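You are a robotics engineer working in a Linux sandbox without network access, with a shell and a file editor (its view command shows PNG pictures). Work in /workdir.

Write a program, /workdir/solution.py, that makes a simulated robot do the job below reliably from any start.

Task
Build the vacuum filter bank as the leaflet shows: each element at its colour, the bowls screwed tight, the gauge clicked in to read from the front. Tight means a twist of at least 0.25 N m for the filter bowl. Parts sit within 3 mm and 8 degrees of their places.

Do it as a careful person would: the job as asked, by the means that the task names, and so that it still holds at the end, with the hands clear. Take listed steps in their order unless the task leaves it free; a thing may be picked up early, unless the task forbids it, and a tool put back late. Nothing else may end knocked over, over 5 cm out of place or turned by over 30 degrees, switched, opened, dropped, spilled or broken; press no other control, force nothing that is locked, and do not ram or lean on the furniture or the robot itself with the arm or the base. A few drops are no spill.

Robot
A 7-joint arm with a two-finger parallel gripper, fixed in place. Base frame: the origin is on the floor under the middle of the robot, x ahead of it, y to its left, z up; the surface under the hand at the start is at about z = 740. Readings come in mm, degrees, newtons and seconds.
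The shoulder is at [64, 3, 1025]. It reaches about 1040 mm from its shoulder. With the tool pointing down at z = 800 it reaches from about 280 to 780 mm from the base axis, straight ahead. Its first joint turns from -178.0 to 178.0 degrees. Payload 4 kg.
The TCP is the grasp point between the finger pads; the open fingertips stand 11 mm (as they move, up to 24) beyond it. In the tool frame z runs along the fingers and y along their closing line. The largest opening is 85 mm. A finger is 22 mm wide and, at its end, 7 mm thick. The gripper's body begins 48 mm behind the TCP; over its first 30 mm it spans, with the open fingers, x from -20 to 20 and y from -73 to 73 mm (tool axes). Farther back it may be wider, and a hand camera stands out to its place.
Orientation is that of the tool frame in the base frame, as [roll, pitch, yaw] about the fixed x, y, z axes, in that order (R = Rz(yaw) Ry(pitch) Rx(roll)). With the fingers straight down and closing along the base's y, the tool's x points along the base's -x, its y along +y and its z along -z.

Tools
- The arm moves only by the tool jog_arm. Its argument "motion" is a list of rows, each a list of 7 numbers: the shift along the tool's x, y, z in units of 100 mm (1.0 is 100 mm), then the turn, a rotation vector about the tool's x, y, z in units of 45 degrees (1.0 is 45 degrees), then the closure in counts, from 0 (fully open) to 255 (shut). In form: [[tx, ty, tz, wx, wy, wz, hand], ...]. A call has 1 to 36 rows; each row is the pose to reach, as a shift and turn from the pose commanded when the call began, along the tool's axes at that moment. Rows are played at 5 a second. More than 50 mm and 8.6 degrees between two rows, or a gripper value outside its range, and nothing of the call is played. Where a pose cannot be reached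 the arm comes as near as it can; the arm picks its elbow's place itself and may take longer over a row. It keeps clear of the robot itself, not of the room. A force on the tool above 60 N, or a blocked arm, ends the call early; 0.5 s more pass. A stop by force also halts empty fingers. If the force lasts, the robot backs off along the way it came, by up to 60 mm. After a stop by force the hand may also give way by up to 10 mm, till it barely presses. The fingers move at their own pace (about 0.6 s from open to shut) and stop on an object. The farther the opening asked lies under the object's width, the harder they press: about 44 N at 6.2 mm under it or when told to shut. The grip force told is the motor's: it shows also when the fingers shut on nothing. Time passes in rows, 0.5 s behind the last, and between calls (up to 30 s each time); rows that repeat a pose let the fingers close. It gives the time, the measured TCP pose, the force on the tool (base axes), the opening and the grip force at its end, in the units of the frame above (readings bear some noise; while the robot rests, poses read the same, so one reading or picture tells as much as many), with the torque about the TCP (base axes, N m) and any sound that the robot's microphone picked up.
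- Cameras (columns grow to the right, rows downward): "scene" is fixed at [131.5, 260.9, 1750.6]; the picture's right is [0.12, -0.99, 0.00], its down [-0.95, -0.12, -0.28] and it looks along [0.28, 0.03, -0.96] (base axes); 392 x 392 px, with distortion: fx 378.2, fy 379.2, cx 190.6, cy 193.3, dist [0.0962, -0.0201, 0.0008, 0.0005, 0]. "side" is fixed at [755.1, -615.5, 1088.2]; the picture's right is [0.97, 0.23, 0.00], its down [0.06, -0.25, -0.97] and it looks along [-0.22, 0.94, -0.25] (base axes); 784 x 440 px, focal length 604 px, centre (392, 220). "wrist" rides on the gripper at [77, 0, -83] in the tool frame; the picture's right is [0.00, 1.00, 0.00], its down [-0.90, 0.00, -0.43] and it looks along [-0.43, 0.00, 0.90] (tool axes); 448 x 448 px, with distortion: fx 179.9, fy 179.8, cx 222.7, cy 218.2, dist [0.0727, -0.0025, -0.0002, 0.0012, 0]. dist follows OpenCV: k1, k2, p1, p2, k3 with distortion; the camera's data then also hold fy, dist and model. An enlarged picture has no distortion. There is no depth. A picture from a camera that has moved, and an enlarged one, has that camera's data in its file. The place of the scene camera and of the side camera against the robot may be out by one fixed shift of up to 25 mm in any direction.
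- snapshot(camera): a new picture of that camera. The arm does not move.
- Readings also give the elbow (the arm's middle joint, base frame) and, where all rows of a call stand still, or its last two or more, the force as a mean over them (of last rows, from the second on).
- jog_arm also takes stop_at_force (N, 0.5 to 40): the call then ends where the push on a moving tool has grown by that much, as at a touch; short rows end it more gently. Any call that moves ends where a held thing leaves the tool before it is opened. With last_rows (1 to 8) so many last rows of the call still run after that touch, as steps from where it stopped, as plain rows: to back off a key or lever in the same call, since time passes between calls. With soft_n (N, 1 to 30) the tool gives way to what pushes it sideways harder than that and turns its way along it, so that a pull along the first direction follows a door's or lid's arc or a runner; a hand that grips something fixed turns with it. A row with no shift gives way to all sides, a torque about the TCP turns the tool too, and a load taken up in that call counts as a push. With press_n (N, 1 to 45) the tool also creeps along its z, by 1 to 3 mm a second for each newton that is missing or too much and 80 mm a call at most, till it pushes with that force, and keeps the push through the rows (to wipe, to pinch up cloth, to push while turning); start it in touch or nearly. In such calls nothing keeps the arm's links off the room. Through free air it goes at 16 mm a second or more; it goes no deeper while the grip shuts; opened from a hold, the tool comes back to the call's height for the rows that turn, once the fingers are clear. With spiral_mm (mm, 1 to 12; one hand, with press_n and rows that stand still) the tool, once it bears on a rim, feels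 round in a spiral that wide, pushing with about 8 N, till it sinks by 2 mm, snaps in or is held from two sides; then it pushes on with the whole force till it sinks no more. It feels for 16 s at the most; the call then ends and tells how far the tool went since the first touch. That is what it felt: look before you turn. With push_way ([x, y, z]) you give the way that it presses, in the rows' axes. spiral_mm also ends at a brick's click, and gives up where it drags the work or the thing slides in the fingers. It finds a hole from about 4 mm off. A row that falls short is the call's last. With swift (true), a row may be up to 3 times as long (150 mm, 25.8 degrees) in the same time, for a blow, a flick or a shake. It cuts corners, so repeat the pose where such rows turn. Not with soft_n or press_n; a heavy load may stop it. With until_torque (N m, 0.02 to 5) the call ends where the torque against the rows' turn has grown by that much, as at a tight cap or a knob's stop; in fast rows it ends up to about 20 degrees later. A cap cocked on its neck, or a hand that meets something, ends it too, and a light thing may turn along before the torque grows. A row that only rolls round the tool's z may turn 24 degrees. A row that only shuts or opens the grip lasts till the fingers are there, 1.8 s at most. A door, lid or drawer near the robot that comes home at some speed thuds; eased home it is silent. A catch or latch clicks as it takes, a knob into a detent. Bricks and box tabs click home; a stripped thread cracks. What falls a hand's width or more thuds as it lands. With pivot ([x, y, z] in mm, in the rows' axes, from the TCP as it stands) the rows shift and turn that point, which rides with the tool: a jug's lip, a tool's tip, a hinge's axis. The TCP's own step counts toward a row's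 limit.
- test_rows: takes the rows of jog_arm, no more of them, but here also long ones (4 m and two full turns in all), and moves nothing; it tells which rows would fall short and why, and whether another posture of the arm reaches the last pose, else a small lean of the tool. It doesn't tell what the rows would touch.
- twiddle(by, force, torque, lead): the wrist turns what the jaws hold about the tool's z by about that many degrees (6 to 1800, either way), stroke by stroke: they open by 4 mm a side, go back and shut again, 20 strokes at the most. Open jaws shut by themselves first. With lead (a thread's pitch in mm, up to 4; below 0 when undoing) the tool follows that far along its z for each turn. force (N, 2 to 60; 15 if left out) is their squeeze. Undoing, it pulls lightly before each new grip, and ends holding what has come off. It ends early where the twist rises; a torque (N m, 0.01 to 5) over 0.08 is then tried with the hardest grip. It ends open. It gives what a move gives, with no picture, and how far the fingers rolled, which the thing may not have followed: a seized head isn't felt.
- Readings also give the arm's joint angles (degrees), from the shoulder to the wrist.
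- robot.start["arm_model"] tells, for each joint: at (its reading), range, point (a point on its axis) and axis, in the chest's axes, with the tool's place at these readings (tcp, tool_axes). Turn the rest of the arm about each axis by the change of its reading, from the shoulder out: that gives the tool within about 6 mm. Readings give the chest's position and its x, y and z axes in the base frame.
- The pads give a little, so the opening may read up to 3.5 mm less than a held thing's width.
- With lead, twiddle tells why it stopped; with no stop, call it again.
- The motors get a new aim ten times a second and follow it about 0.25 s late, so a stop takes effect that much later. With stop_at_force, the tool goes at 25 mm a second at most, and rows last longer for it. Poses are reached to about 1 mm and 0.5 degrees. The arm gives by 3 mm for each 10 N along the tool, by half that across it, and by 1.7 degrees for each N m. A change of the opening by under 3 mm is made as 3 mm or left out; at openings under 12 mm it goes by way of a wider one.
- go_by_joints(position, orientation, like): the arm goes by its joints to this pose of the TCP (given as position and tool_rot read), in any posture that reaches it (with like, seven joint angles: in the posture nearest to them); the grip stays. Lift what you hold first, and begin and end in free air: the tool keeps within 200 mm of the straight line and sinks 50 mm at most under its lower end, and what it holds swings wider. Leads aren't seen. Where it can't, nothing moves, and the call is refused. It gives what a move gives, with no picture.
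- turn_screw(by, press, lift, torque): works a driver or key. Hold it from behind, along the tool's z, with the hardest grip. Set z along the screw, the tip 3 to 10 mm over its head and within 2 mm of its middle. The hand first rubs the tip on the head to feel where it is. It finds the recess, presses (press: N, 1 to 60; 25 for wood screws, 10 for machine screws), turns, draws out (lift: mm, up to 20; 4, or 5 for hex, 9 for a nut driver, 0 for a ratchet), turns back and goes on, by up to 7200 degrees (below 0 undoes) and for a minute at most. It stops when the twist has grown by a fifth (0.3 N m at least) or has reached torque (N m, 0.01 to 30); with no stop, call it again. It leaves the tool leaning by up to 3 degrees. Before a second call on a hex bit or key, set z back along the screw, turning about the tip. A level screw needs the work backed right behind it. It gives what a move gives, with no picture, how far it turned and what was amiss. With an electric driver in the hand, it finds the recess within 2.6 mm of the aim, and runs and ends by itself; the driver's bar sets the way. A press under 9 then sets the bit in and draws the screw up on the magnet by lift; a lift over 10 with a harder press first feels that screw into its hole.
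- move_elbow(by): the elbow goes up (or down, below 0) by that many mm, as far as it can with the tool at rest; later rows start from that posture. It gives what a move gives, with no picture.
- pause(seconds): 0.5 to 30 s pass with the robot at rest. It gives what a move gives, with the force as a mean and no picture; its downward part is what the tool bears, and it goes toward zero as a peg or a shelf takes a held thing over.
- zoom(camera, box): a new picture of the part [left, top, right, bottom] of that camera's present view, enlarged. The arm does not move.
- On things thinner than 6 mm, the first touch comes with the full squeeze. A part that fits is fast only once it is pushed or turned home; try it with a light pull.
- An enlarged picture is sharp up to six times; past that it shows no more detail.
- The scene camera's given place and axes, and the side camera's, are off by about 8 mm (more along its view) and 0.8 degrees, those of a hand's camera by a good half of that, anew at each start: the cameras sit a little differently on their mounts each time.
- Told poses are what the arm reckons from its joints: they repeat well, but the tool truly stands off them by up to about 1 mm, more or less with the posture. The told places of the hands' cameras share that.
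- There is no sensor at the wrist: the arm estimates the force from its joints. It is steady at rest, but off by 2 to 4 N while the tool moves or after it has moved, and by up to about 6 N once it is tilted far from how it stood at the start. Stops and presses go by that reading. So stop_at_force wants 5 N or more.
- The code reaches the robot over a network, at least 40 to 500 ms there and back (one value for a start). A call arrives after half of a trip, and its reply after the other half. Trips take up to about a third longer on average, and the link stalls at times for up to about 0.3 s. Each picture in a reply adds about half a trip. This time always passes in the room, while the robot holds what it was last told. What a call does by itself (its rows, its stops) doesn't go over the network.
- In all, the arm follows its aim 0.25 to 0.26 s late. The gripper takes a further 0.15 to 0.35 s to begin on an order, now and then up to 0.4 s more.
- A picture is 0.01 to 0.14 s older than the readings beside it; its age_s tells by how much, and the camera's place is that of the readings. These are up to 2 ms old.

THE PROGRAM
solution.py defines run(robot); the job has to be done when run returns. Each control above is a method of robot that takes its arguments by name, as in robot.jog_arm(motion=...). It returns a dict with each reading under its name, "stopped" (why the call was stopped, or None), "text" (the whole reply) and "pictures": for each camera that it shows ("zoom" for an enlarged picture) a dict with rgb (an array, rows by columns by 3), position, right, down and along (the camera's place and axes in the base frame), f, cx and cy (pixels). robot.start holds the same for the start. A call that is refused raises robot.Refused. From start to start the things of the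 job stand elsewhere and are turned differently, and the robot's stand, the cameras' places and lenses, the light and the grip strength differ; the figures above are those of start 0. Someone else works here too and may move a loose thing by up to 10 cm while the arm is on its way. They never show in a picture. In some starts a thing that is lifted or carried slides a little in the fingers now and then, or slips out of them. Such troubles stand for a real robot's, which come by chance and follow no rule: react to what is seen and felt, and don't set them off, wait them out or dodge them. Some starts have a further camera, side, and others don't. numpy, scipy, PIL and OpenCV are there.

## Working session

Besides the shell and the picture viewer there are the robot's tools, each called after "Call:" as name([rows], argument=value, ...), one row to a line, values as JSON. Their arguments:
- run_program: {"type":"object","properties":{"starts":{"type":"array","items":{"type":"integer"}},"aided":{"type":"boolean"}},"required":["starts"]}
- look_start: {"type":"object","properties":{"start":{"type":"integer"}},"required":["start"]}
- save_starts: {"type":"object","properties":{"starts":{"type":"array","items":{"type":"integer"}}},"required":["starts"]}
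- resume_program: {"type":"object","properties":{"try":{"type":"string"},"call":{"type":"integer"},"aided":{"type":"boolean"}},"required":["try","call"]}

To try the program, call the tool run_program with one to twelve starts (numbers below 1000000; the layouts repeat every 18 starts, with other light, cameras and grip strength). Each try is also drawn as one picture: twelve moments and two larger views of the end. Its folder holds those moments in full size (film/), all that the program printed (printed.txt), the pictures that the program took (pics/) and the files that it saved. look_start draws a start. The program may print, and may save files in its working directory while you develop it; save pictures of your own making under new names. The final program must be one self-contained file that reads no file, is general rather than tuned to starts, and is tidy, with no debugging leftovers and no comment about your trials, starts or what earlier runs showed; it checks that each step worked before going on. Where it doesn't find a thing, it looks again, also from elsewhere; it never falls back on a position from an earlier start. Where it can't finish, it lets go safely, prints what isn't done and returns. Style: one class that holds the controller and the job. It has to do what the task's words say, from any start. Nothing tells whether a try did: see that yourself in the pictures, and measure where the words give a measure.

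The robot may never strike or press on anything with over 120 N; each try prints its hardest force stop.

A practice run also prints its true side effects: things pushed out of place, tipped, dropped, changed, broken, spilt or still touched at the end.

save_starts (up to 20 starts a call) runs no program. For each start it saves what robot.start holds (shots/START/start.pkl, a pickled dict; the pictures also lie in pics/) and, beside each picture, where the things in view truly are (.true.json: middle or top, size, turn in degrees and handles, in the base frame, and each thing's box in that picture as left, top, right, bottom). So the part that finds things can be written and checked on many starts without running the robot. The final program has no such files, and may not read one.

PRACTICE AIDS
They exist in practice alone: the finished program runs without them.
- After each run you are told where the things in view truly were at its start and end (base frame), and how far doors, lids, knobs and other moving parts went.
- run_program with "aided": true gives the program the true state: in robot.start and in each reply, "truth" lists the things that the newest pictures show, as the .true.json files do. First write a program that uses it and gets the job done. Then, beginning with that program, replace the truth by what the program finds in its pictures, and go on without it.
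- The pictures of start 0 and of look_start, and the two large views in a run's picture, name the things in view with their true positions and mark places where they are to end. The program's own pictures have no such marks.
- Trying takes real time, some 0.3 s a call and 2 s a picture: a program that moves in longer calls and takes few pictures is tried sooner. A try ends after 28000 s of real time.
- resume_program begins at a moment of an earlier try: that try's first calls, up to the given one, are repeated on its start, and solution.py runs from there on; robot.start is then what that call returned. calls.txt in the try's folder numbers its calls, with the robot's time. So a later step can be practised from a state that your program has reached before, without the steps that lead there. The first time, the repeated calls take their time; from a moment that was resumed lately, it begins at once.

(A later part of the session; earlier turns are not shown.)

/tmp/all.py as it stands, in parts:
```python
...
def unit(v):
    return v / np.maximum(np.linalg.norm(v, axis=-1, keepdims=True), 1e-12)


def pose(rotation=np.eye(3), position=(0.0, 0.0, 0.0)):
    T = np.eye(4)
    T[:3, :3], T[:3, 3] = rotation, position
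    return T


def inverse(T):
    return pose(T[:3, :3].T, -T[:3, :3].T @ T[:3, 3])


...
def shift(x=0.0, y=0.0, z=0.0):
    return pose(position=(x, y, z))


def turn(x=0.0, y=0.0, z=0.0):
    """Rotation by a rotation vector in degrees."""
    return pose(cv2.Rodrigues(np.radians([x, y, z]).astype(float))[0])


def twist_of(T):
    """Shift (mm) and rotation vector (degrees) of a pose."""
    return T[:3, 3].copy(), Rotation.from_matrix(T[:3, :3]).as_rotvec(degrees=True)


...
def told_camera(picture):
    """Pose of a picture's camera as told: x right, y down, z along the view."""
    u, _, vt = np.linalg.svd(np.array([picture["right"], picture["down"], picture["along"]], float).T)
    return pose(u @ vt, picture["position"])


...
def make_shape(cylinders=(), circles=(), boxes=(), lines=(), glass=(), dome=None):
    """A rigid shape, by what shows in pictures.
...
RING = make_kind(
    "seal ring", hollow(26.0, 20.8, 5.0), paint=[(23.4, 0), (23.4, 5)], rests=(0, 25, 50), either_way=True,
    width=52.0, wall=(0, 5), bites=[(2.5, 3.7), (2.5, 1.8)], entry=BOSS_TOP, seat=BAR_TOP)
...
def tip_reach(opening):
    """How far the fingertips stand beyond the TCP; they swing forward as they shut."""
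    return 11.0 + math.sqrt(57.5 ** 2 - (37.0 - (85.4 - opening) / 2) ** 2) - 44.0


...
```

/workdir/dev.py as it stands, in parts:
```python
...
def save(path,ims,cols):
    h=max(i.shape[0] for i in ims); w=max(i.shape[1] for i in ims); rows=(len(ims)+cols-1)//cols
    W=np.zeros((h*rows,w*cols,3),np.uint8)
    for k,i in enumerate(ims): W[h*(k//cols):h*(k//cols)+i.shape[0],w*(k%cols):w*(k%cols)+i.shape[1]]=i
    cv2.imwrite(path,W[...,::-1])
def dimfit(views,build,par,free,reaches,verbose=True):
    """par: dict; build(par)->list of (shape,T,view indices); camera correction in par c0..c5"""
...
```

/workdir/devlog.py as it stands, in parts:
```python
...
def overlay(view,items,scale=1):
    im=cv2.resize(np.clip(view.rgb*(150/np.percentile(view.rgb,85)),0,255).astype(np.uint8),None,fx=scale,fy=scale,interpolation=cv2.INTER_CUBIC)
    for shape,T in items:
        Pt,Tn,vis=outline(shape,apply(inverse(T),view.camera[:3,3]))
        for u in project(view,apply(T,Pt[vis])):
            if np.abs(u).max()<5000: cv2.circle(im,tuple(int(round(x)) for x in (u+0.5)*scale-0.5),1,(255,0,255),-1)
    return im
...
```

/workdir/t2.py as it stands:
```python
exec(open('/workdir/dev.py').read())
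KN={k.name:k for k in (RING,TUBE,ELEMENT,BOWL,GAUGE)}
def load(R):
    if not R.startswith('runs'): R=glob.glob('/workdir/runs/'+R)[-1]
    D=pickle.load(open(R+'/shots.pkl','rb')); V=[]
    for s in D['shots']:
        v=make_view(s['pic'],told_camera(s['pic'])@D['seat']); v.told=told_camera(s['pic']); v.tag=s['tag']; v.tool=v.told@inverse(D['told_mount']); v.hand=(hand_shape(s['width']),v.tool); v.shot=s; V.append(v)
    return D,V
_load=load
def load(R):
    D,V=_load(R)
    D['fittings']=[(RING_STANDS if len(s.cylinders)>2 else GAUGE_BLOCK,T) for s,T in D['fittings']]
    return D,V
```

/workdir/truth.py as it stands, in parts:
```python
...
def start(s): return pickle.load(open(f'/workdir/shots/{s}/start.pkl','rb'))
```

View /workdir/v/a.png

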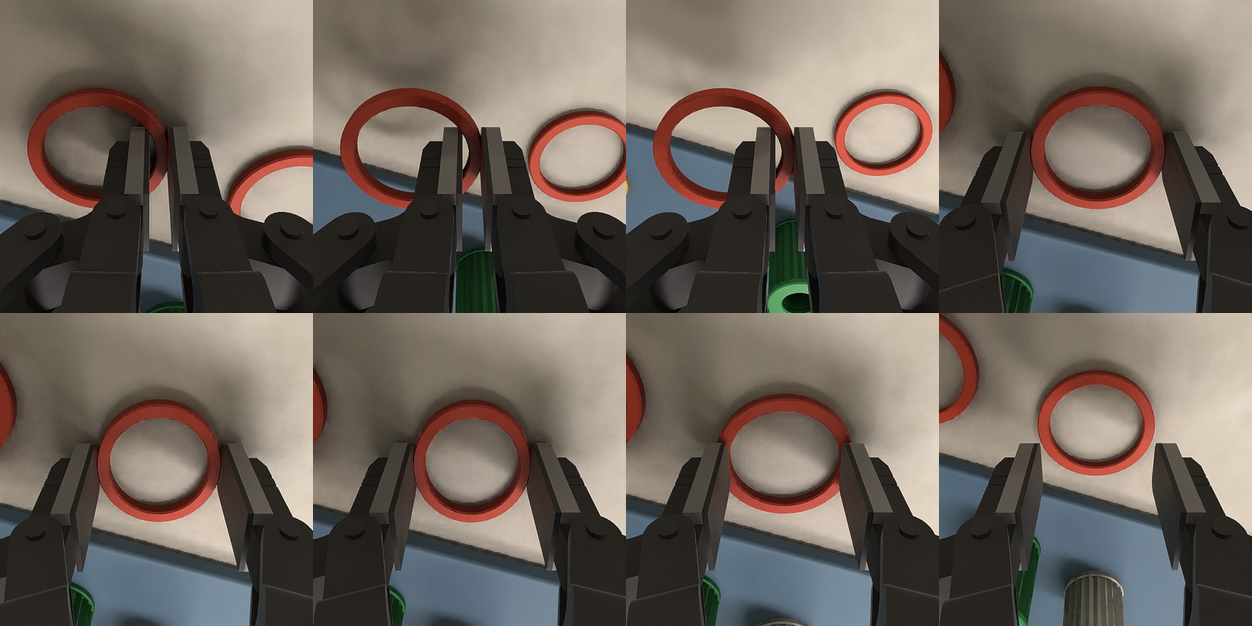

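```bash
cd /workdir
cat > /tmp/q.py <<'E'
exec(open('/workdir/t2.py').read())
D,V=load('021_start10'); ims=[]
for n in (3,8):
    v=V[n]; w=v.shot['width']; h=w/2; tip=tip_reach(w)
    pads=make_shape(boxes=[((-1,-1,-1),(0,0,0))],lines=[l for s in (-1,1) for l in [((11,s*h,tip-37.5),(11,s*h,tip)),((11,s*(h+7),tip-37.5),(11,s*(h+7),tip)),((11,s*h,tip),(11,s*(h+7),tip)),((-11,s*h,tip-37.5),(-11,s*h,tip)),((11,s*h,tip),(-11,s*h,tip))]])
    ims.append(overlay(v,[(pads,v.tool),(RING.shape,v.tool@shift(0.7,0,(12.7,15.9)[n>4]+2.5)@turn(y=180))],1.5))
print(P if 0 else '', D['seat'][:3,3], twist_of(D['seat'])[1], D['told_mount'][:3,3])
save('/workdir/v/a.png',ims,2)
E
python3 /tmp/q.py
```

```text
 [-3.17642069  1.34328859  2.02347538] [-0.00146153  0.15450065  0.36791032] [ 77.15571814  -0.35559987 -82.73553473]
```

View /workdir/v/a.png

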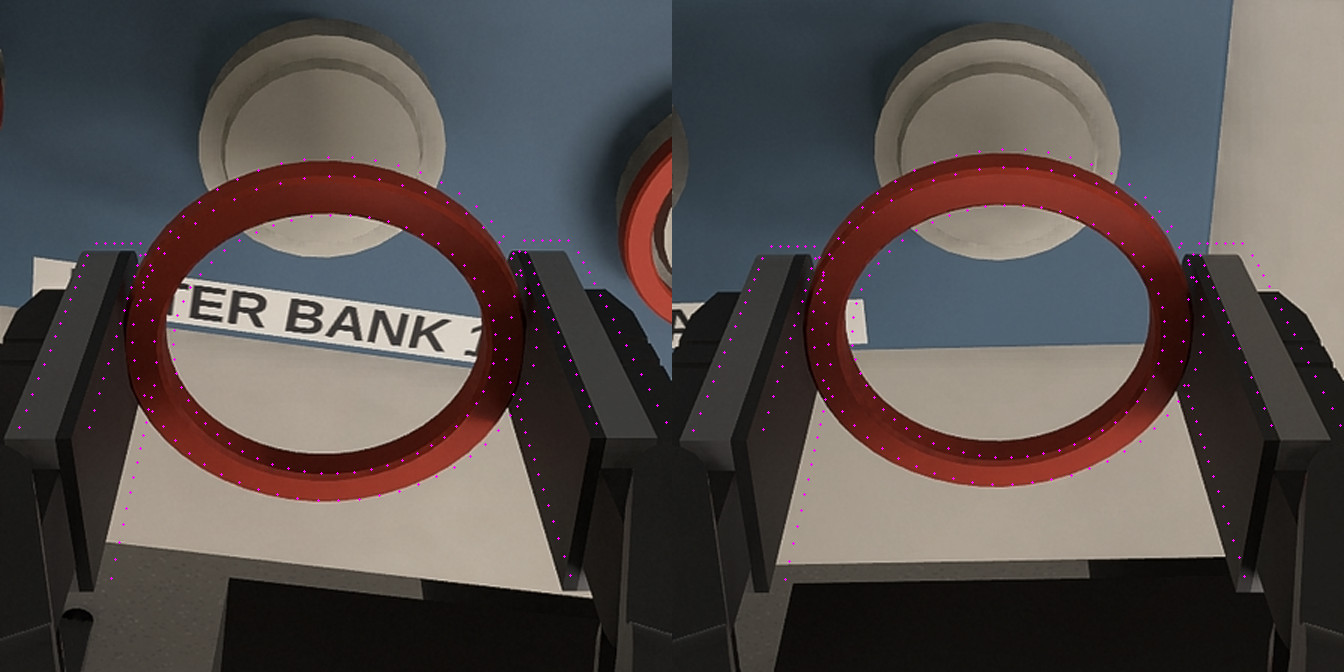

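```bash
cd /workdir; ls runs/*/shots.pkl; cat > /tmp/q.py <<'E'
exec(open('/workdir/t2.py').read())
D,V=load('017_start10'); ims=[]
v=V[1]; print(v.shot['width'],v.size,v.tag)
v=V[0]; im=overlay(v,[],3); save('/workdir/v/a.png',[im[560:1200,60:1280]],1)
s=pickle.load(open('shots/10/start.pkl','rb')); p=s['pictures']['wrist']; print({k:v for k,v in p.items() if k!='rgb'}); print(s['position'],s['tool_rot'],s['arm_model']['tcp'],s['arm_model']['tool_axes'],s['chest position'])
M=[]
for n in range(36):
    s=pickle.load(open('shots/%d/start.pkl'%n,'rb')); T=pose(Rotation.from_euler('xyz',s['tool_rot'],degrees=True).as_matrix(),s['position']); M.append(np.concatenate(twist_of(inverse(T)@told_camera(s['pictures']['wrist']))))
print(np.mean(M,0).round(2),np.std(M,0).round(2))
E
python3 /tmp/q.py
```

```text
runs/004_start10/shots.pkl
runs/005_start2/shots.pkl
runs/005_start4/shots.pkl
runs/005_start5/shots.pkl
runs/005_start7/shots.pkl
runs/006_start11/shots.pkl
runs/007_start10/shots.pkl
runs/008_start10/shots.pkl
runs/009_start0/shots.pkl
runs/009_start2/shots.pkl
runs/010_start10/shots.pkl
runs/010_start4/shots.pkl
runs/011_start10/shots.pkl
runs/012_start10/shots.pkl
runs/017_start10/shots.pkl
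runs/021_start10/shots.pkl
85.1 [448 448] start
{'position': array([ 371. ,  103.7, 1129.6]), 'right': array([1.8e-03, 1.0e+00, 3.0e-04]), 'down': array([ 0.9016, -0.0018,  0.4325]), 'along': array([ 4.325e-01, -5.000e-04, -9.016e-01]), 'f': 179.9, 'cx': 222.7, 'cy': 218.2, 'fy': 179.8, 'dist': array([ 0.0727, -0.0025, -0.0002,  0.0012,  0.    ]), 'model': 'radial', 'age_s': 0.124}
[448.3, 104.2, 1047.0] [179.9, 0.1, 180.0] [448.2, 103.8, 22.1] [[-1.0, 0.0009, -0.0023], [0.0009, 1.0, 0.0019], [0.0023, 0.0019, -1.0]] [-0.1, -0.1, 1024.8]
[ 7.686e+01  1.000e-02 -8.282e+01 -2.000e+01 -1.998e+01  8.838e+01] [0.17 0.18 0.17 0.05 0.06 0.05]
```

```bash
cd /workdir; cat > /tmp/q.py <<'E'
exec(open('/workdir/t2.py').read())
def pads(h,tip,rear,a=11,t=7):
    return make_shape(boxes=[((-1,-1,-1),(0,0,0))],lines=[l for s in (-1,1) for l in [((a,s*h,rear),(a,s*h,tip)),((a,s*(h+t),rear),(a,s*(h+t),tip)),((a,s*h,tip),(a,s*(h+t),tip)),((-a,s*h,rear),(-a,s*h,tip)),((a,s*h,tip),(-a,s*h,tip))]])
ims=[]
for R in ('017_start10','010_start4'):
    D,V=load(R); v=V[2]; w=v.shot['width']
    ims.append(overlay(v,[(pads(w/2,11,-26.5),v.tool)],3)[640:1200])
save('/workdir/v/a.png',ims,1)
E
python3 /tmp/q.py
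```

```text
Traceback (most recent call last):
  File "/tmp/q.py", line 6, in <module>
    D,V=load(R); v=V[2]; w=v.shot['width']
        ~~~~^^^
  File "<string>", line 12, in load
KeyError: 'fittings'
```

View /workdir/v/a.png

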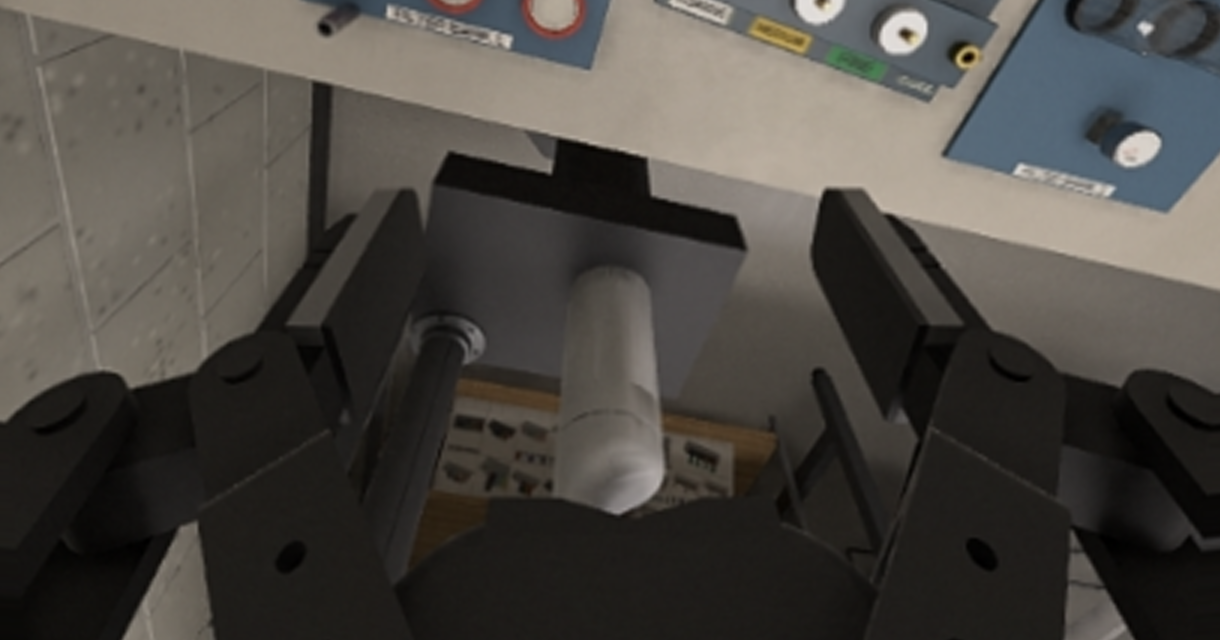

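```bash
cd /workdir; sed -i "s/for s,T in D\['fittings'\]\]/for s,T in D.get('fittings',[])]/" t2.py; cat > /tmp/q.py <<'E'
exec(open('/workdir/t2.py').read())
def pads(p):
    h=42.6+p['h']; a=11; tip=p['tip']; rear=p['rear']; t0=p['t0']; t=p['t']
    return make_shape(boxes=[((-1,-1,-1),(0,0,0))],lines=[l for s in (-1,1) for l in [((a,s*(h+t0),rear),(a,s*(h+t0),tip)),((a,s*(h+t),rear),(a,s*(h+t),tip)),((a,s*(h+t0),tip),(a,s*(h+t),tip)),((a,s*(h+t0),rear),(a,s*(h+t),rear)),((-a,s*h,rear+1),(-a,s*h,tip))]])
ims=[]
for R in ('017_start10','008_start10','009_start0','009_start2','010_start4'):
    D,V=load(R); W=[v for v in V if v.tag=='cal'][:6]
    if not W: W=V[2:8]
    for v in W: v.told=inverse(v.tool)@v.camera
    par=dict(h=0,tip=8,rear=-26.5,t0=1.3,t=7,x=0,y=0,**{'c%d'%k:0 for k in range(6)})
    B=lambda p:[(pads(p),shift(p['x'],p['y'],0),range(len(W)))]
    dimfit(W,B,par,['x','y','tip','rear'],(2,1.5,1),False)
    dimfit(W,B,par,['x','y','tip','rear','h','t0','t'],(.7,.5,.4),False)
    print(R,W[0].shot['width'],{k:round(float(v),2) for k,v in par.items() if k[0]!='c'},D['told_mount'][:3,3].round(2))
    ims.append(overlay(W[0],[(pads(par),shift(par['x'],par['y'],0))],3)[700:1150])
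save('/workdir/v/a.png',[ims[0],ims[4]],1)
E
python3 /tmp/q.py
```

```text
Traceback (most recent call last):
  File "/tmp/q.py", line 12, in <module>
    dimfit(W,B,par,['x','y','tip','rear'],(2,1.5,1),False)
    ~~~~~~^^^^^^^^^^^^^^^^^^^^^^^^^^^^^^^^^^^^^^^^^^^^^^^^
  File "<string>", line 39, in dimfit
  File "<string>", line 39, in <lambda>
  File "<string>", line 36, in res
IndexError: boolean index did not match indexed array along axis 0; size of axis is 60 but size of corresponding boolean axis is 108
```

```bash
cd /workdir; python3 - <<'E'
s=open('/tmp/q.py').read()
s=s.replace("lines=[l for s in (-1,1) for l in [","lines=[m for s in (-1,1) for l in [").replace("((-a,s*h,rear+1),(-a,s*h,tip))]])","((-a,s*h,rear+1),(-a,s*h,tip))] for m in ([(l[0],np.mean(l,0)),(np.mean(l,0),l[1])] if l[0][2]!=l[1][2] else [l])])")
open('/tmp/q.py','w').write(s)
E
python3 /tmp/q.py 2>&1 | tail -8
```

```text
017_start10 85.1 {'h': -0.03, 'tip': 9.13, 'rear': -25.05, 't0': 1.63, 't': 6.66, 'x': 0.13, 'y': -1.53} [ 77.16  -0.36 -82.74]
Traceback (most recent call last):
  File "/tmp/q.py", line 7, in <module>
    D,V=load(R); W=[v for v in V if v.tag=='cal'][:6]
        ~~~~^^^
  File "<string>", line 11, in load
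  File "<string>", line 6, in load
TypeError: list indices must be integers or slices, not str
```

```bash
cd /workdir; sed -i "s/'008_start10',/'010_start10',/" /tmp/q.py; python3 /tmp/q.py 2>&1 | tail -8
```

```text
    return np.atleast_1d(self.fun(x))
                         ~~~~~~~~^^^
    return self.f(x, *self.args, **self.kwargs)
           ~~~~~~^^^^^^^^^^^^^^^^^^^^^^^^^^^^^^
  File "<string>", line 39, in <lambda>
  File "<string>", line 36, in res
IndexError: boolean index did not match indexed array along axis 0; size of axis is 192 but size of corresponding boolean axis is 96
```

```bash
cd /workdir; cat > /tmp/q.py <<'E'
exec(open('/workdir/t2.py').read())
def pads(p):
    h=42.6+p['h']; a=11; tip=p['tip']; rear=p['rear']; t0=p['t0']; t=p['t']
    L=np.array([l for s in (-1,1) for l in [((a,s*(h+t0),rear),(a,s*(h+t0),tip)),((a,s*(h+t),rear),(a,s*(h+t),tip)),((a,s*(h+t0),tip),(a,s*(h+t),tip)),((a,s*(h+t0),rear),(a,s*(h+t),rear)),((-a,s*h,rear+1),(-a,s*h,tip))]])
    S=make_shape(boxes=[((-1,-1,-1),(0,0,0))]); f=np.linspace(.15,.85,8)[None,:,None]
    S.points=(L[:,:1]*(1-f)+L[:,1:]*f).reshape(-1,3); S.tangents=np.repeat(unit(L[:,1]-L[:,0]),8,0); return S
ims=[]
for R in ('017_start10','010_start10','009_start0','009_start2','010_start4'):
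    D,V=load(R); W=[v for v in V if v.tag=='cal'][:6]
    if not W: W=V[2:8]
    for v in W: v.told=inverse(v.tool)@v.camera
    par=dict(h=0,tip=9,rear=-25,t0=1.6,t=6.7,x=0,y=0,**{'c%d'%k:0 for k in range(6)})
    B=lambda p:[(pads(p),shift(p['x'],p['y'],0),range(len(W)))]
    dimfit(W,B,par,['x','y'],(2,1.5,1),False)
    dimfit(W,B,par,['x','y','tip','rear','h'],(1,.7,.5,.4),False)
    print(R,W[0].shot['width'],{k:round(float(v),2) for k,v in par.items() if k[0]!='c'},D['told_mount'][:3,3].round(2),D['seat'][:3,3].round(1),twist_of(D['seat'])[1].round(2))
    ims.append(overlay(W[0],[(pads(par),shift(par['x'],par['y'],0))],3)[700:1150])
save('/workdir/v/a.png',[ims[0],ims[4]],1)
E
python3 /tmp/q.py 2>&1 | tail -8
```

```text
017_start10 85.1 {'h': 0.54, 'tip': 10.27, 'rear': -24.18, 't0': 1.6, 't': 6.7, 'x': -0.66, 'y': -1.49} [ 77.16  -0.36 -82.74] [-3.2  1.3  2. ] [-0.    0.15  0.37]
010_start10 85.1 {'h': -0.01, 'tip': 9.0, 'rear': -25.0, 't0': 1.6, 't': 6.7, 'x': -0.74, 'y': -0.03} [ 77.16  -0.36 -82.74] [-3.5  1.   1.6] [-0.08  0.07  0.71]
009_start0 85.2 {'h': 0.02, 'tip': 9.0, 'rear': -25.0, 't0': 1.6, 't': 6.7, 'x': -0.67, 'y': 0.01} [ 76.85  -0.2  -83.23] [-3.5  0.8 -6.5] [ 0.15 -0.1  -0.63]
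009_start2 85.2 {'h': 0.0, 'tip': 9.0, 'rear': -25.0, 't0': 1.6, 't': 6.7, 'x': 0.0, 'y': 0.0} [ 76.5   0.2 -82.8] [-0.8 -0.4 10.1] [-0.36  0.2   0.77]
010_start4 85.3 {'h': -0.02, 'tip': 8.98, 'rear': -24.97, 't0': 1.6, 't': 6.7, 'x': -0.55, 'y': 0.76} [ 7.71e+01  8.00e-02 -8.26e+01] [ -0.1   4.2 -10.5] [-0.15 -0.23  0.03]
```

```bash
cd /workdir; ls; wc -l src/*.py
```

```text
base.py
build.py
dev.py
devlog.py
exp1.py
exp2.py
exp3.py
exp4.py
exp5.py
exp6.py
exp7.py
m1.py
m2.py
m3.py
meas.py
mont.py
par_man.pkl
pics
runs
shots
show.py
show_truth.py
solution.py
src
start0
t1.py
t2.py
t3.py
t4.py
t5.py
t6.py
truth.py
v
   56 src/10_geom.py
   54 src/20_cam.py
  259 src/30_edges.py
   40 src/40_models.py
   56 src/45_parts.py
  174 src/50_find.py
  151 src/60_arm.py
   38 src/65_grip.py
  166 src/70_job.py
  137 src/75_scene.py
  166 src/80_handle.py
   36 src/85_fit.py
 1333 total
```

```bash
cd /workdir; cat src/10_geom.py src/20_cam.py src/30_edges.py
```

```text
import functools
import itertools
import math
from types import SimpleNamespace as Record

import cv2
import numpy as np
from scipy.spatial.transform import Rotation

UP = np.array([0.0, 0.0, 1.0])


# ---------------------------------------------------------------- poses (4 x 4, mm)

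def unit(v):
    return v / np.maximum(np.linalg.norm(v, axis=-1, keepdims=True), 1e-12)


def pose(rotation=np.eye(3), position=(0.0, 0.0, 0.0)):
    T = np.eye(4)
    T[:3, :3], T[:3, 3] = rotation, position
    return T


def inverse(T):
    return pose(T[:3, :3].T, -T[:3, :3].T @ T[:3, 3])


def apply(T, points):
    return np.asarray(points, float) @ T[:3, :3].T + T[:3, 3]


def shift(x=0.0, y=0.0, z=0.0):
    return pose(position=(x, y, z))


def turn(x=0.0, y=0.0, z=0.0):
    """Rotation by a rotation vector in degrees."""
    return pose(cv2.Rodrigues(np.radians([x, y, z]).astype(float))[0])


def twist_of(T):
    """Shift (mm) and rotation vector (degrees) of a pose."""
    return T[:3, 3].copy(), Rotation.from_matrix(T[:3, :3]).as_rotvec(degrees=True)


def angle_between(a, b):
    return math.degrees(math.acos(np.clip(unit(a) @ unit(b), -1.0, 1.0)))


def heading(v):
    return math.degrees(math.atan2(v[1], v[0]))


def wrap(degrees):
    return (degrees + 180.0) % 360.0 - 180.0


# ---------------------------------------------------------------- cameras

def told_camera(picture):
    """Pose of a picture's camera as told: x right, y down, z along the view."""
    u, _, vt = np.linalg.svd(np.array([picture["right"], picture["down"], picture["along"]], float).T)
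    return pose(u @ vt, picture["position"])


def make_view(picture, camera):
    """A picture, freed of distortion, with its lens data, its camera's pose and its colour gradients."""
    rgb = np.asarray(picture["rgb"], np.float32)
    focal = np.array([picture["f"], picture.get("fy", picture["f"])], float)
    centre = np.array([picture["cx"], picture["cy"]], float) - 0.5
    shown = np.ones(rgb.shape[:2], np.float32)
    if "dist" in picture:
        lens = np.array([[focal[0], 0, centre[0]], [0, focal[1], centre[1]], [0, 0, 1]])
        maps = cv2.initUndistortRectifyMap(lens, np.array(picture["dist"], float), None, lens,
                                           rgb.shape[1::-1], cv2.CV_32FC1)
        rgb = cv2.remap(rgb, *maps, cv2.INTER_LINEAR, borderMode=cv2.BORDER_REPLICATE)
        shown = cv2.remap(shown, *maps, cv2.INTER_NEAREST)
    tone = cv2.GaussianBlur(np.sqrt(rgb + 4.0), (0, 0), 0.8)
    gx, gy = (cv2.Scharr(tone, cv2.CV_32F, dx, 1 - dx, scale=1 / 32) for dx in (1, 0))
    grain = float(np.percentile(np.sqrt((gx ** 2 + gy ** 2).sum(2)), 35))
    return Record(rgb=rgb, open=shown, gx=gx, gy=gy, faint=max(0.06, 2.2 * grain), camera=camera,
                  size=np.array(rgb.shape[1::-1]), focal=focal, centre=centre)


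def project(view, points, camera=None):
    """Pixels of base-frame points; points behind the camera land far outside."""
    camera = view.camera if camera is None else camera
    v = (np.asarray(points, float) - camera[:3, 3]) @ camera[:3, :3]
    return view.centre + view.focal * v[..., :2] / np.maximum(v[..., 2:], 1e-3)


def on_level(view, pixels, z):
    """Where the rays of pixels meet the level plane at height z."""
    flat = (np.asarray(pixels, float) - view.centre) / view.focal
    rays = np.concatenate([flat, np.ones_like(flat[..., :1])], -1) @ view.camera[:3, :3].T
    return view.camera[:3, 3] + rays * (z - view.camera[2, 3]) / np.minimum(rays[..., 2:], -0.02)


def inside(view, pixels, margin=2.0):
    return np.all((pixels >= margin) & (pixels <= view.size - 1 - margin), axis=-1)


def sample(image, pixels):
    """Bilinear samples of an image at an array of pixels."""
    flat = np.clip(pixels, -1e4, 1e4).reshape(1, -1, 2).astype(np.float32)
    parts = [cv2.remap(image, flat[:, k:k + 30000], None, cv2.INTER_LINEAR, borderMode=cv2.BORDER_REPLICATE)[0]
             for k in range(0, flat.shape[1], 30000)]
    values = np.concatenate(parts) if parts else np.zeros((0,) + image.shape[2:], image.dtype)
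    return values.reshape(pixels.shape[:-1] + image.shape[2:])


# ---------------------------------------------------------------- shapes and their edges

def circle_points(x, y, radius, z, count):
    a = np.linspace(0, 2 * np.pi, count, endpoint=False) + 0.03
    return np.stack([x + radius * np.cos(a), y + radius * np.sin(a), np.full_like(a, z)], 1)


def rectangle(x0, x1, y0, y1, z):
    corners = [(x0, y0, z), (x1, y0, z), (x1, y1, z), (x0, y1, z)]
    return list(zip(corners, corners[1:] + corners[:1]))


def make_shape(cylinders=(), circles=(), boxes=(), lines=(), glass=(), dome=None):
    """A rigid shape, by what shows in pictures.

    cylinders and glass (which hides nothing): (x, y, radius, bottom, top), upright.
    circles: (x, y, radius, z).  boxes: (low corner, high corner).  lines: (from, to).
    dome: a rounded shoulder round the z axis (radius, z and size of the rounding).
    """
    points, tangents = [np.zeros((0, 3))], [np.zeros((0, 3))]
    for x, y, r, z in circles:
        points.append(circle_points(x, y, r, z, 24 if r < 7.3 else 36 if r < 14 else 56))
        tangents.append(np.cross(UP, points[-1] - (x, y, z)) / r)
    for start, end in lines:
        start, end = np.array(start, float), np.array(end, float)
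        length = np.linalg.norm(end - start)
        f = np.linspace(0.08, 0.92, 6 if length < 32 else 14 if length < 130 else 30)[:, None]
        points.append(start + f * (end - start))
        tangents.append(np.tile(unit(end - start), (len(f), 1)))
    cylinders, glass = (np.array(c, float).reshape(-1, 5) for c in (cylinders, glass))
    boxes = np.array(boxes, float).reshape(-1, 2, 3)
    corners = np.concatenate([boxes.reshape(-1, 3)] + [[(x - r, y - r, bottom), (x + r, y + r, top)]
                                                       for x, y, r, bottom, top in (*cylinders, *glass)])
    return Record(points=np.concatenate(points), tangents=np.concatenate(tangents), cylinders=cylinders, glass=glass,
                  boxes=boxes, dome=dome, bounds=np.array([corners.min(0), corners.max(0)]))


def hidden_by(shape, points, eye, grow=-0.3):
    """Which points have the shape between them and the eye (all in the shape's frame)."""
    ray = eye - points
    ray = np.where(np.abs(ray) < 1e-9, 1e-9, ray)
    hidden = np.zeros(len(points), bool)
    for x, y, r, bottom, top in shape.cylinders:
        a, b = (bottom - grow - points[:, 2]) / ray[:, 2], (top + grow - points[:, 2]) / ray[:, 2]
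        enter, leave = np.maximum(np.minimum(a, b), 0.0), np.minimum(np.maximum(a, b), 1.0)
        flat = points[:, :2] - (x, y)
        nearest = -(flat * ray[:, :2]).sum(1) / (ray[:, :2] ** 2).sum(1)
        at = np.minimum(np.maximum(nearest, enter), leave)
        hidden |= (enter < leave) & (((flat + at[:, None] * ray[:, :2]) ** 2).sum(1) < (r + grow) ** 2)
    for low, high in shape.boxes:
        a, b = (low - grow - points) / ray, (high + grow - points) / ray
        hidden |= np.maximum(np.minimum(a, b).max(1), 0.0) < np.minimum(np.maximum(a, b).min(1), 1.0)
    return hidden


def outline(shape, eye):
    """The shape's edge points and tangents, with its silhouettes, and which of them the eye sees."""
    points, tangents = [shape.points], [shape.tangents]
    for x, y, r, bottom, top in np.concatenate([shape.cylinders, shape.glass]):
        if top - bottom < 8.5:
            continue
        to_eye = eye[:2] - (x, y)
        distance = np.linalg.norm(to_eye)
        z = np.linspace(bottom + 1.5, top - 1.5, 5 if top - bottom < 25 else 14)
        for side in (-1, 1):
            a = math.atan2(to_eye[1], to_eye[0]) + side * math.acos(min(1.0, r / max(distance, 1e-6)))
            reach = r if distance > r + 0.1 * abs(eye[2]) else 0.0
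            points.append(np.stack([np.full_like(z, x + reach * math.cos(a)),
                                    np.full_like(z, y + reach * math.sin(a)), z], 1))
            tangents.append(np.tile(UP if reach else 0 * UP, (len(z), 1)))
    if shape.dome:
        r, z, size = shape.dome
        out = circle_points(0, 0, 1, 0, 56)
        to_eye = eye - (r + size / 2) * out - (z + size / 2) * UP
        slope = np.arctan(-(to_eye * out).sum(1) / np.where(to_eye[:, 2] == 0, 1e-9, to_eye[:, 2]))[:, None]
        points.append((r + size * np.cos(slope)) * out + (z + size * np.sin(slope)) * UP)
        tangents.append(np.cross(UP, out) * (slope > 0))
    points, tangents = np.concatenate(points), np.concatenate(tangents)
    return points, tangents, tangents.any(1) & ~hidden_by(shape, points, eye)


def unhidden(view, points, blockers):
    """Which base-frame points lie in the picture with none of the blockers (shape, pose) before them."""
    pixels = project(view, points)
    seen = inside(view, pixels) & (sample(view.open, pixels) > 0.5)
    for shape, T in blockers:
        back = inverse(T)
        seen[seen] = ~hidden_by(shape, apply(back, points[seen]), apply(back, view.camera[:3, 3]), grow=0.3)
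    return seen


def visible_edges(shape, T, view, blockers=()):
    """Base-frame points and tangents of a placed shape's edges that show in a view, and their share."""
    points, tangents, seen = outline(shape, apply(inverse(T), view.camera[:3, 3]))
    points, tangents = apply(T, points[seen]), tangents[seen] @ T[:3, :3].T
    seen = unhidden(view, points, blockers)
    return points[seen], tangents[seen], seen.mean() if len(seen) else 0.0


def pixels_per_mm(view, points):
    return view.focal[0] / np.linalg.norm(points - view.camera[:3, 3], axis=-1)


def edge_normals(view, points, tangents):
    """Pixels of base-frame edge points and the edges' normals in the picture."""
    pixels = project(view, points)
    along = unit(project(view, points + 0.2 * tangents) - pixels)
    return pixels, np.stack([-along[:, 1], along[:, 0]], 1)


def nearest_edges(view, pixels, normals, reach):
    """Search along each normal, up to reach pixels, for an edge that runs the same way.

    Gives the offsets of the edges found and a weight for each, from 0 to 1.
    """
    steps = np.arange(-math.ceil(reach) - 1, math.ceil(reach) + 1.1, 0.5)
    along = np.stack([normals[:, 1], -normals[:, 0]], 1)
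    grid = (pixels[:, None, None] + steps[None, :, None, None] * normals[:, None, None]
            + np.array([-1.5, 0.0, 1.5])[None, None, :, None] * along[:, None, None])
    gx, gy = sample(view.gx, grid).mean(2), sample(view.gy, grid).mean(2)
    across = np.linalg.norm(gx * normals[:, None, :1] + gy * normals[:, None, 1:], axis=2)
    askew = np.linalg.norm(gx * along[:, None, :1] + gy * along[:, None, 1:], axis=2)
    left, mid, right = across[:, :-2], across[:, 1:-1], across[:, 2:]
    quality = mid ** 2 / (mid ** 2 + 8 * askew[:, 1:-1] ** 2 + view.faint ** 2)
    merit = np.where((mid >= left) & (mid > right), quality * mid ** 0.3, 0.0)
    merit *= np.exp(-0.5 * (steps[1:-1] / (0.7 * reach)) ** 2)
    at = np.arange(len(pixels)), merit.argmax(1)
    bend = np.minimum(left[at] - 2 * mid[at] + right[at], -1e-6)
    offsets = steps[1:-1][at[1]] + 0.25 * np.clip((left[at] - right[at]) / bend, -1, 1)
    return offsets, np.where(merit[at] > 0, quality[at], 0.0)


def match_edges(shape, T, view, blockers, reach):
    """Pair a placed shape's edge points with edges of the picture up to reach mm away."""
    points, tangents, share = visible_edges(shape, T, view, blockers)
    if len(points) < 4:
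        return None
    pixels, normals = edge_normals(view, points, tangents)
    scale = pixels_per_mm(view, points)
    offsets, weights = nearest_edges(view, pixels, normals, float(np.clip(reach * scale.mean(), 2.0, 40.0)))
    return Record(view=view, points=points, normals=normals, found=pixels + offsets[:, None] * normals,
                  offsets=offsets, weights=weights, scale=scale, share=share)


def misfit(match, points, camera=None):
    """Distances (mm) of points from the picture's edges that they were paired with."""
    return ((project(match.view, points, camera) - match.found) * match.normals).sum(1) / match.scale


def robust_step(residuals, weights, spread, offset, width):
    """One robust Gauss-Newton step for residuals(step), with a prior of that spread on offset + step."""
    r = residuals(np.zeros(len(spread)))
    J = np.stack([(residuals(step) - r) / 0.01 for step in 0.01 * np.eye(len(spread))], 1)
    prior, step = 1.0 / np.square(spread), np.zeros(len(spread))
    for soft in (2.0 * width, width, width):
        w = weights / (1 + ((r + J @ step) / soft) ** 2) / max(0.6, width) ** 2
        step = -np.linalg.solve(J.T @ (J * w[:, None]) + np.diag(prior), J.T @ (w * r) + prior * offset)
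    return step


def fit(shape, T, views, spread, reaches, blockers=lambda view: (), pivot=(0.0, 0.0, 0.0)):
    """Move a pose till the shape's edges lie on those of the views.

    spread: how far it may be off, as x, y, z (mm) and turns about these axes (degrees) through pivot.
    """
    middle = apply(T, pivot)

    def mover(v):
        return shift(*(middle + v[:3])) @ turn(*v[3:]) @ shift(*-middle)

    state = np.zeros(6)
    for reach in reaches:
        matches = [match_edges(shape, mover(state) @ T, view, blockers(view), reach) for view in views]
        matches = [match for match in matches if match]
        if not matches:
            break
        undo = inverse(mover(state))

        def residuals(step):
            change = mover(state + step) @ undo
            return np.concatenate([misfit(match, apply(change, match.points)) for match in matches])

        width = max(0.3 * reach, 0.4 / matches[0].scale.mean())
        state = state + robust_step(residuals, np.concatenate([m.weights for m in matches]), spread, state, width)
    return mover(state) @ T


def edge_support(shape, T, view, blockers=(), tolerance=0.6):
    """How well the picture bears out a placed shape's edges, from 0 to 1.

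    Edges of every direction have to be there, and a good share of the shape has to be in view.
    """
    match = match_edges(shape, T, view, blockers, 1.5 * tolerance)
    if match is None:
        return 0.0
    borne = match.weights * np.exp(-0.5 * (match.offsets / np.maximum(tolerance * match.scale, 1.1)) ** 2)
    by_direction = np.linalg.solve(match.normals.T @ match.normals + np.eye(2), (match.normals.T * borne) @ match.normals)
    return float((borne.mean() + np.linalg.eigvals(by_direction).real.min()) / 2 * min(1.0, match.share / 0.6))


def blanked(view, things):
    """A copy of a view in which placed shapes show no edges."""
    free = view.open.copy()
    for shape, T in things:
        pieces = [np.array(list(itertools.product(*box.T))) for box in shape.boxes]
        pieces += [np.concatenate([circle_points(x, y, r, z, 16) for z in (bottom, top)])
                   for x, y, r, bottom, top in (*shape.cylinders, *shape.glass)]
        for points in (apply(T, piece) for piece in pieces):
            hull = cv2.convexHull(np.clip(project(view, points), -4000, 4000).round().astype(np.int32))
            cv2.fillConvexPoly(free, hull, 0.0)
            cv2.polylines(free, [hull], True, 0.0, int(min(3 + 2 * pixels_per_mm(view, points[0]), 15)))
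    return Record(**{**vars(view), "open": free, "gx": view.gx * free[..., None], "gy": view.gy * free[..., None]})


def direction_map(view, blur):
    """Per pixel, the direction of the edge there as a unit vector of the doubled angle; nil where flat."""
    xx, yy, xy = ((a * b).sum(2) for a, b in ((view.gx, view.gx), (view.gy, view.gy), (view.gx, view.gy)))
    field = np.dstack([xx - yy, 2 * xy]) / (xx + yy + (1.5 * view.faint) ** 2)[..., None]
    field = cv2.GaussianBlur(field, (0, 0), blur)
    return np.pad((field[..., 0] + 1j * field[..., 1]).astype(np.complex64), 1)


def search(shape, attitudes, places, view, field, count, apart):
    """Try the shape in each attitude (a pose) at each place; gives the best poses that are apart."""
    if not len(places):
        return []
    eye, axes = view.camera[:3, 3], view.camera[:3, :3]
    cell = 0.22 * np.linalg.norm(places.mean(0) - eye)
    cells = np.unique(np.floor((places[:, :2] - places[:, :2].min(0)) / cell), axis=0, return_inverse=True)[1].ravel()
    scores = np.zeros((len(attitudes), len(places)), np.float32)
    for members in (np.flatnonzero(cells == k) for k in range(cells.max() + 1)):
        middle = places[members].mean(0)
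        moves = ((places[members] - middle) @ axes).astype(np.float32)[:, None]
        for k, attitude in enumerate(attitudes):
            T = shift(*middle) @ attitude
            points, tangents, seen = outline(shape, apply(inverse(T), eye))
            chosen = np.flatnonzero(seen)[::1 + seen.sum() // 100]
            points = apply(T, points[chosen])
            normals = edge_normals(view, points, tangents[chosen] @ T[:3, :3].T)[1]
            v = ((points - eye) @ axes).astype(np.float32) + moves
            depth = np.maximum(v[..., 2], 1.0)
            column, row = (np.clip(v[..., i] / depth * float(view.focal[i]) + float(view.centre[i] + 1.5),
                                   0, int(view.size[i]) + 1).astype(np.int32) for i in (0, 1))
            wanted = ((normals[:, 0] - 1j * normals[:, 1]) ** 2).astype(np.complex64)
            main = (wanted * wanted.sum().conjugate()).real > 0
            halves = np.stack([wanted * half / max(half.sum(), 8) for half in (main, ~main)], 1).astype(np.complex64)
            borne = (field.take(row * field.shape[1] + column) @ halves).real
            scores[k, members] = borne.mean(1) + borne.min(1)
    found, turns = [], np.array([a[:3, :3] for a in attitudes])
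    for _ in range(count):
        k, at = np.unravel_index(scores.argmax(), scores.shape)
        if scores[k, at] <= 0:
            break
        found.append((float(scores[k, at]), shift(*places[at]) @ attitudes[k]))
        alike = np.einsum("nij,ij->n", turns, turns[k]) > 1 + 2 * math.cos(math.radians(35))
        scores[np.ix_(alike, np.linalg.norm(places - places[at], axis=1) < apart)] = 0
    return found
```

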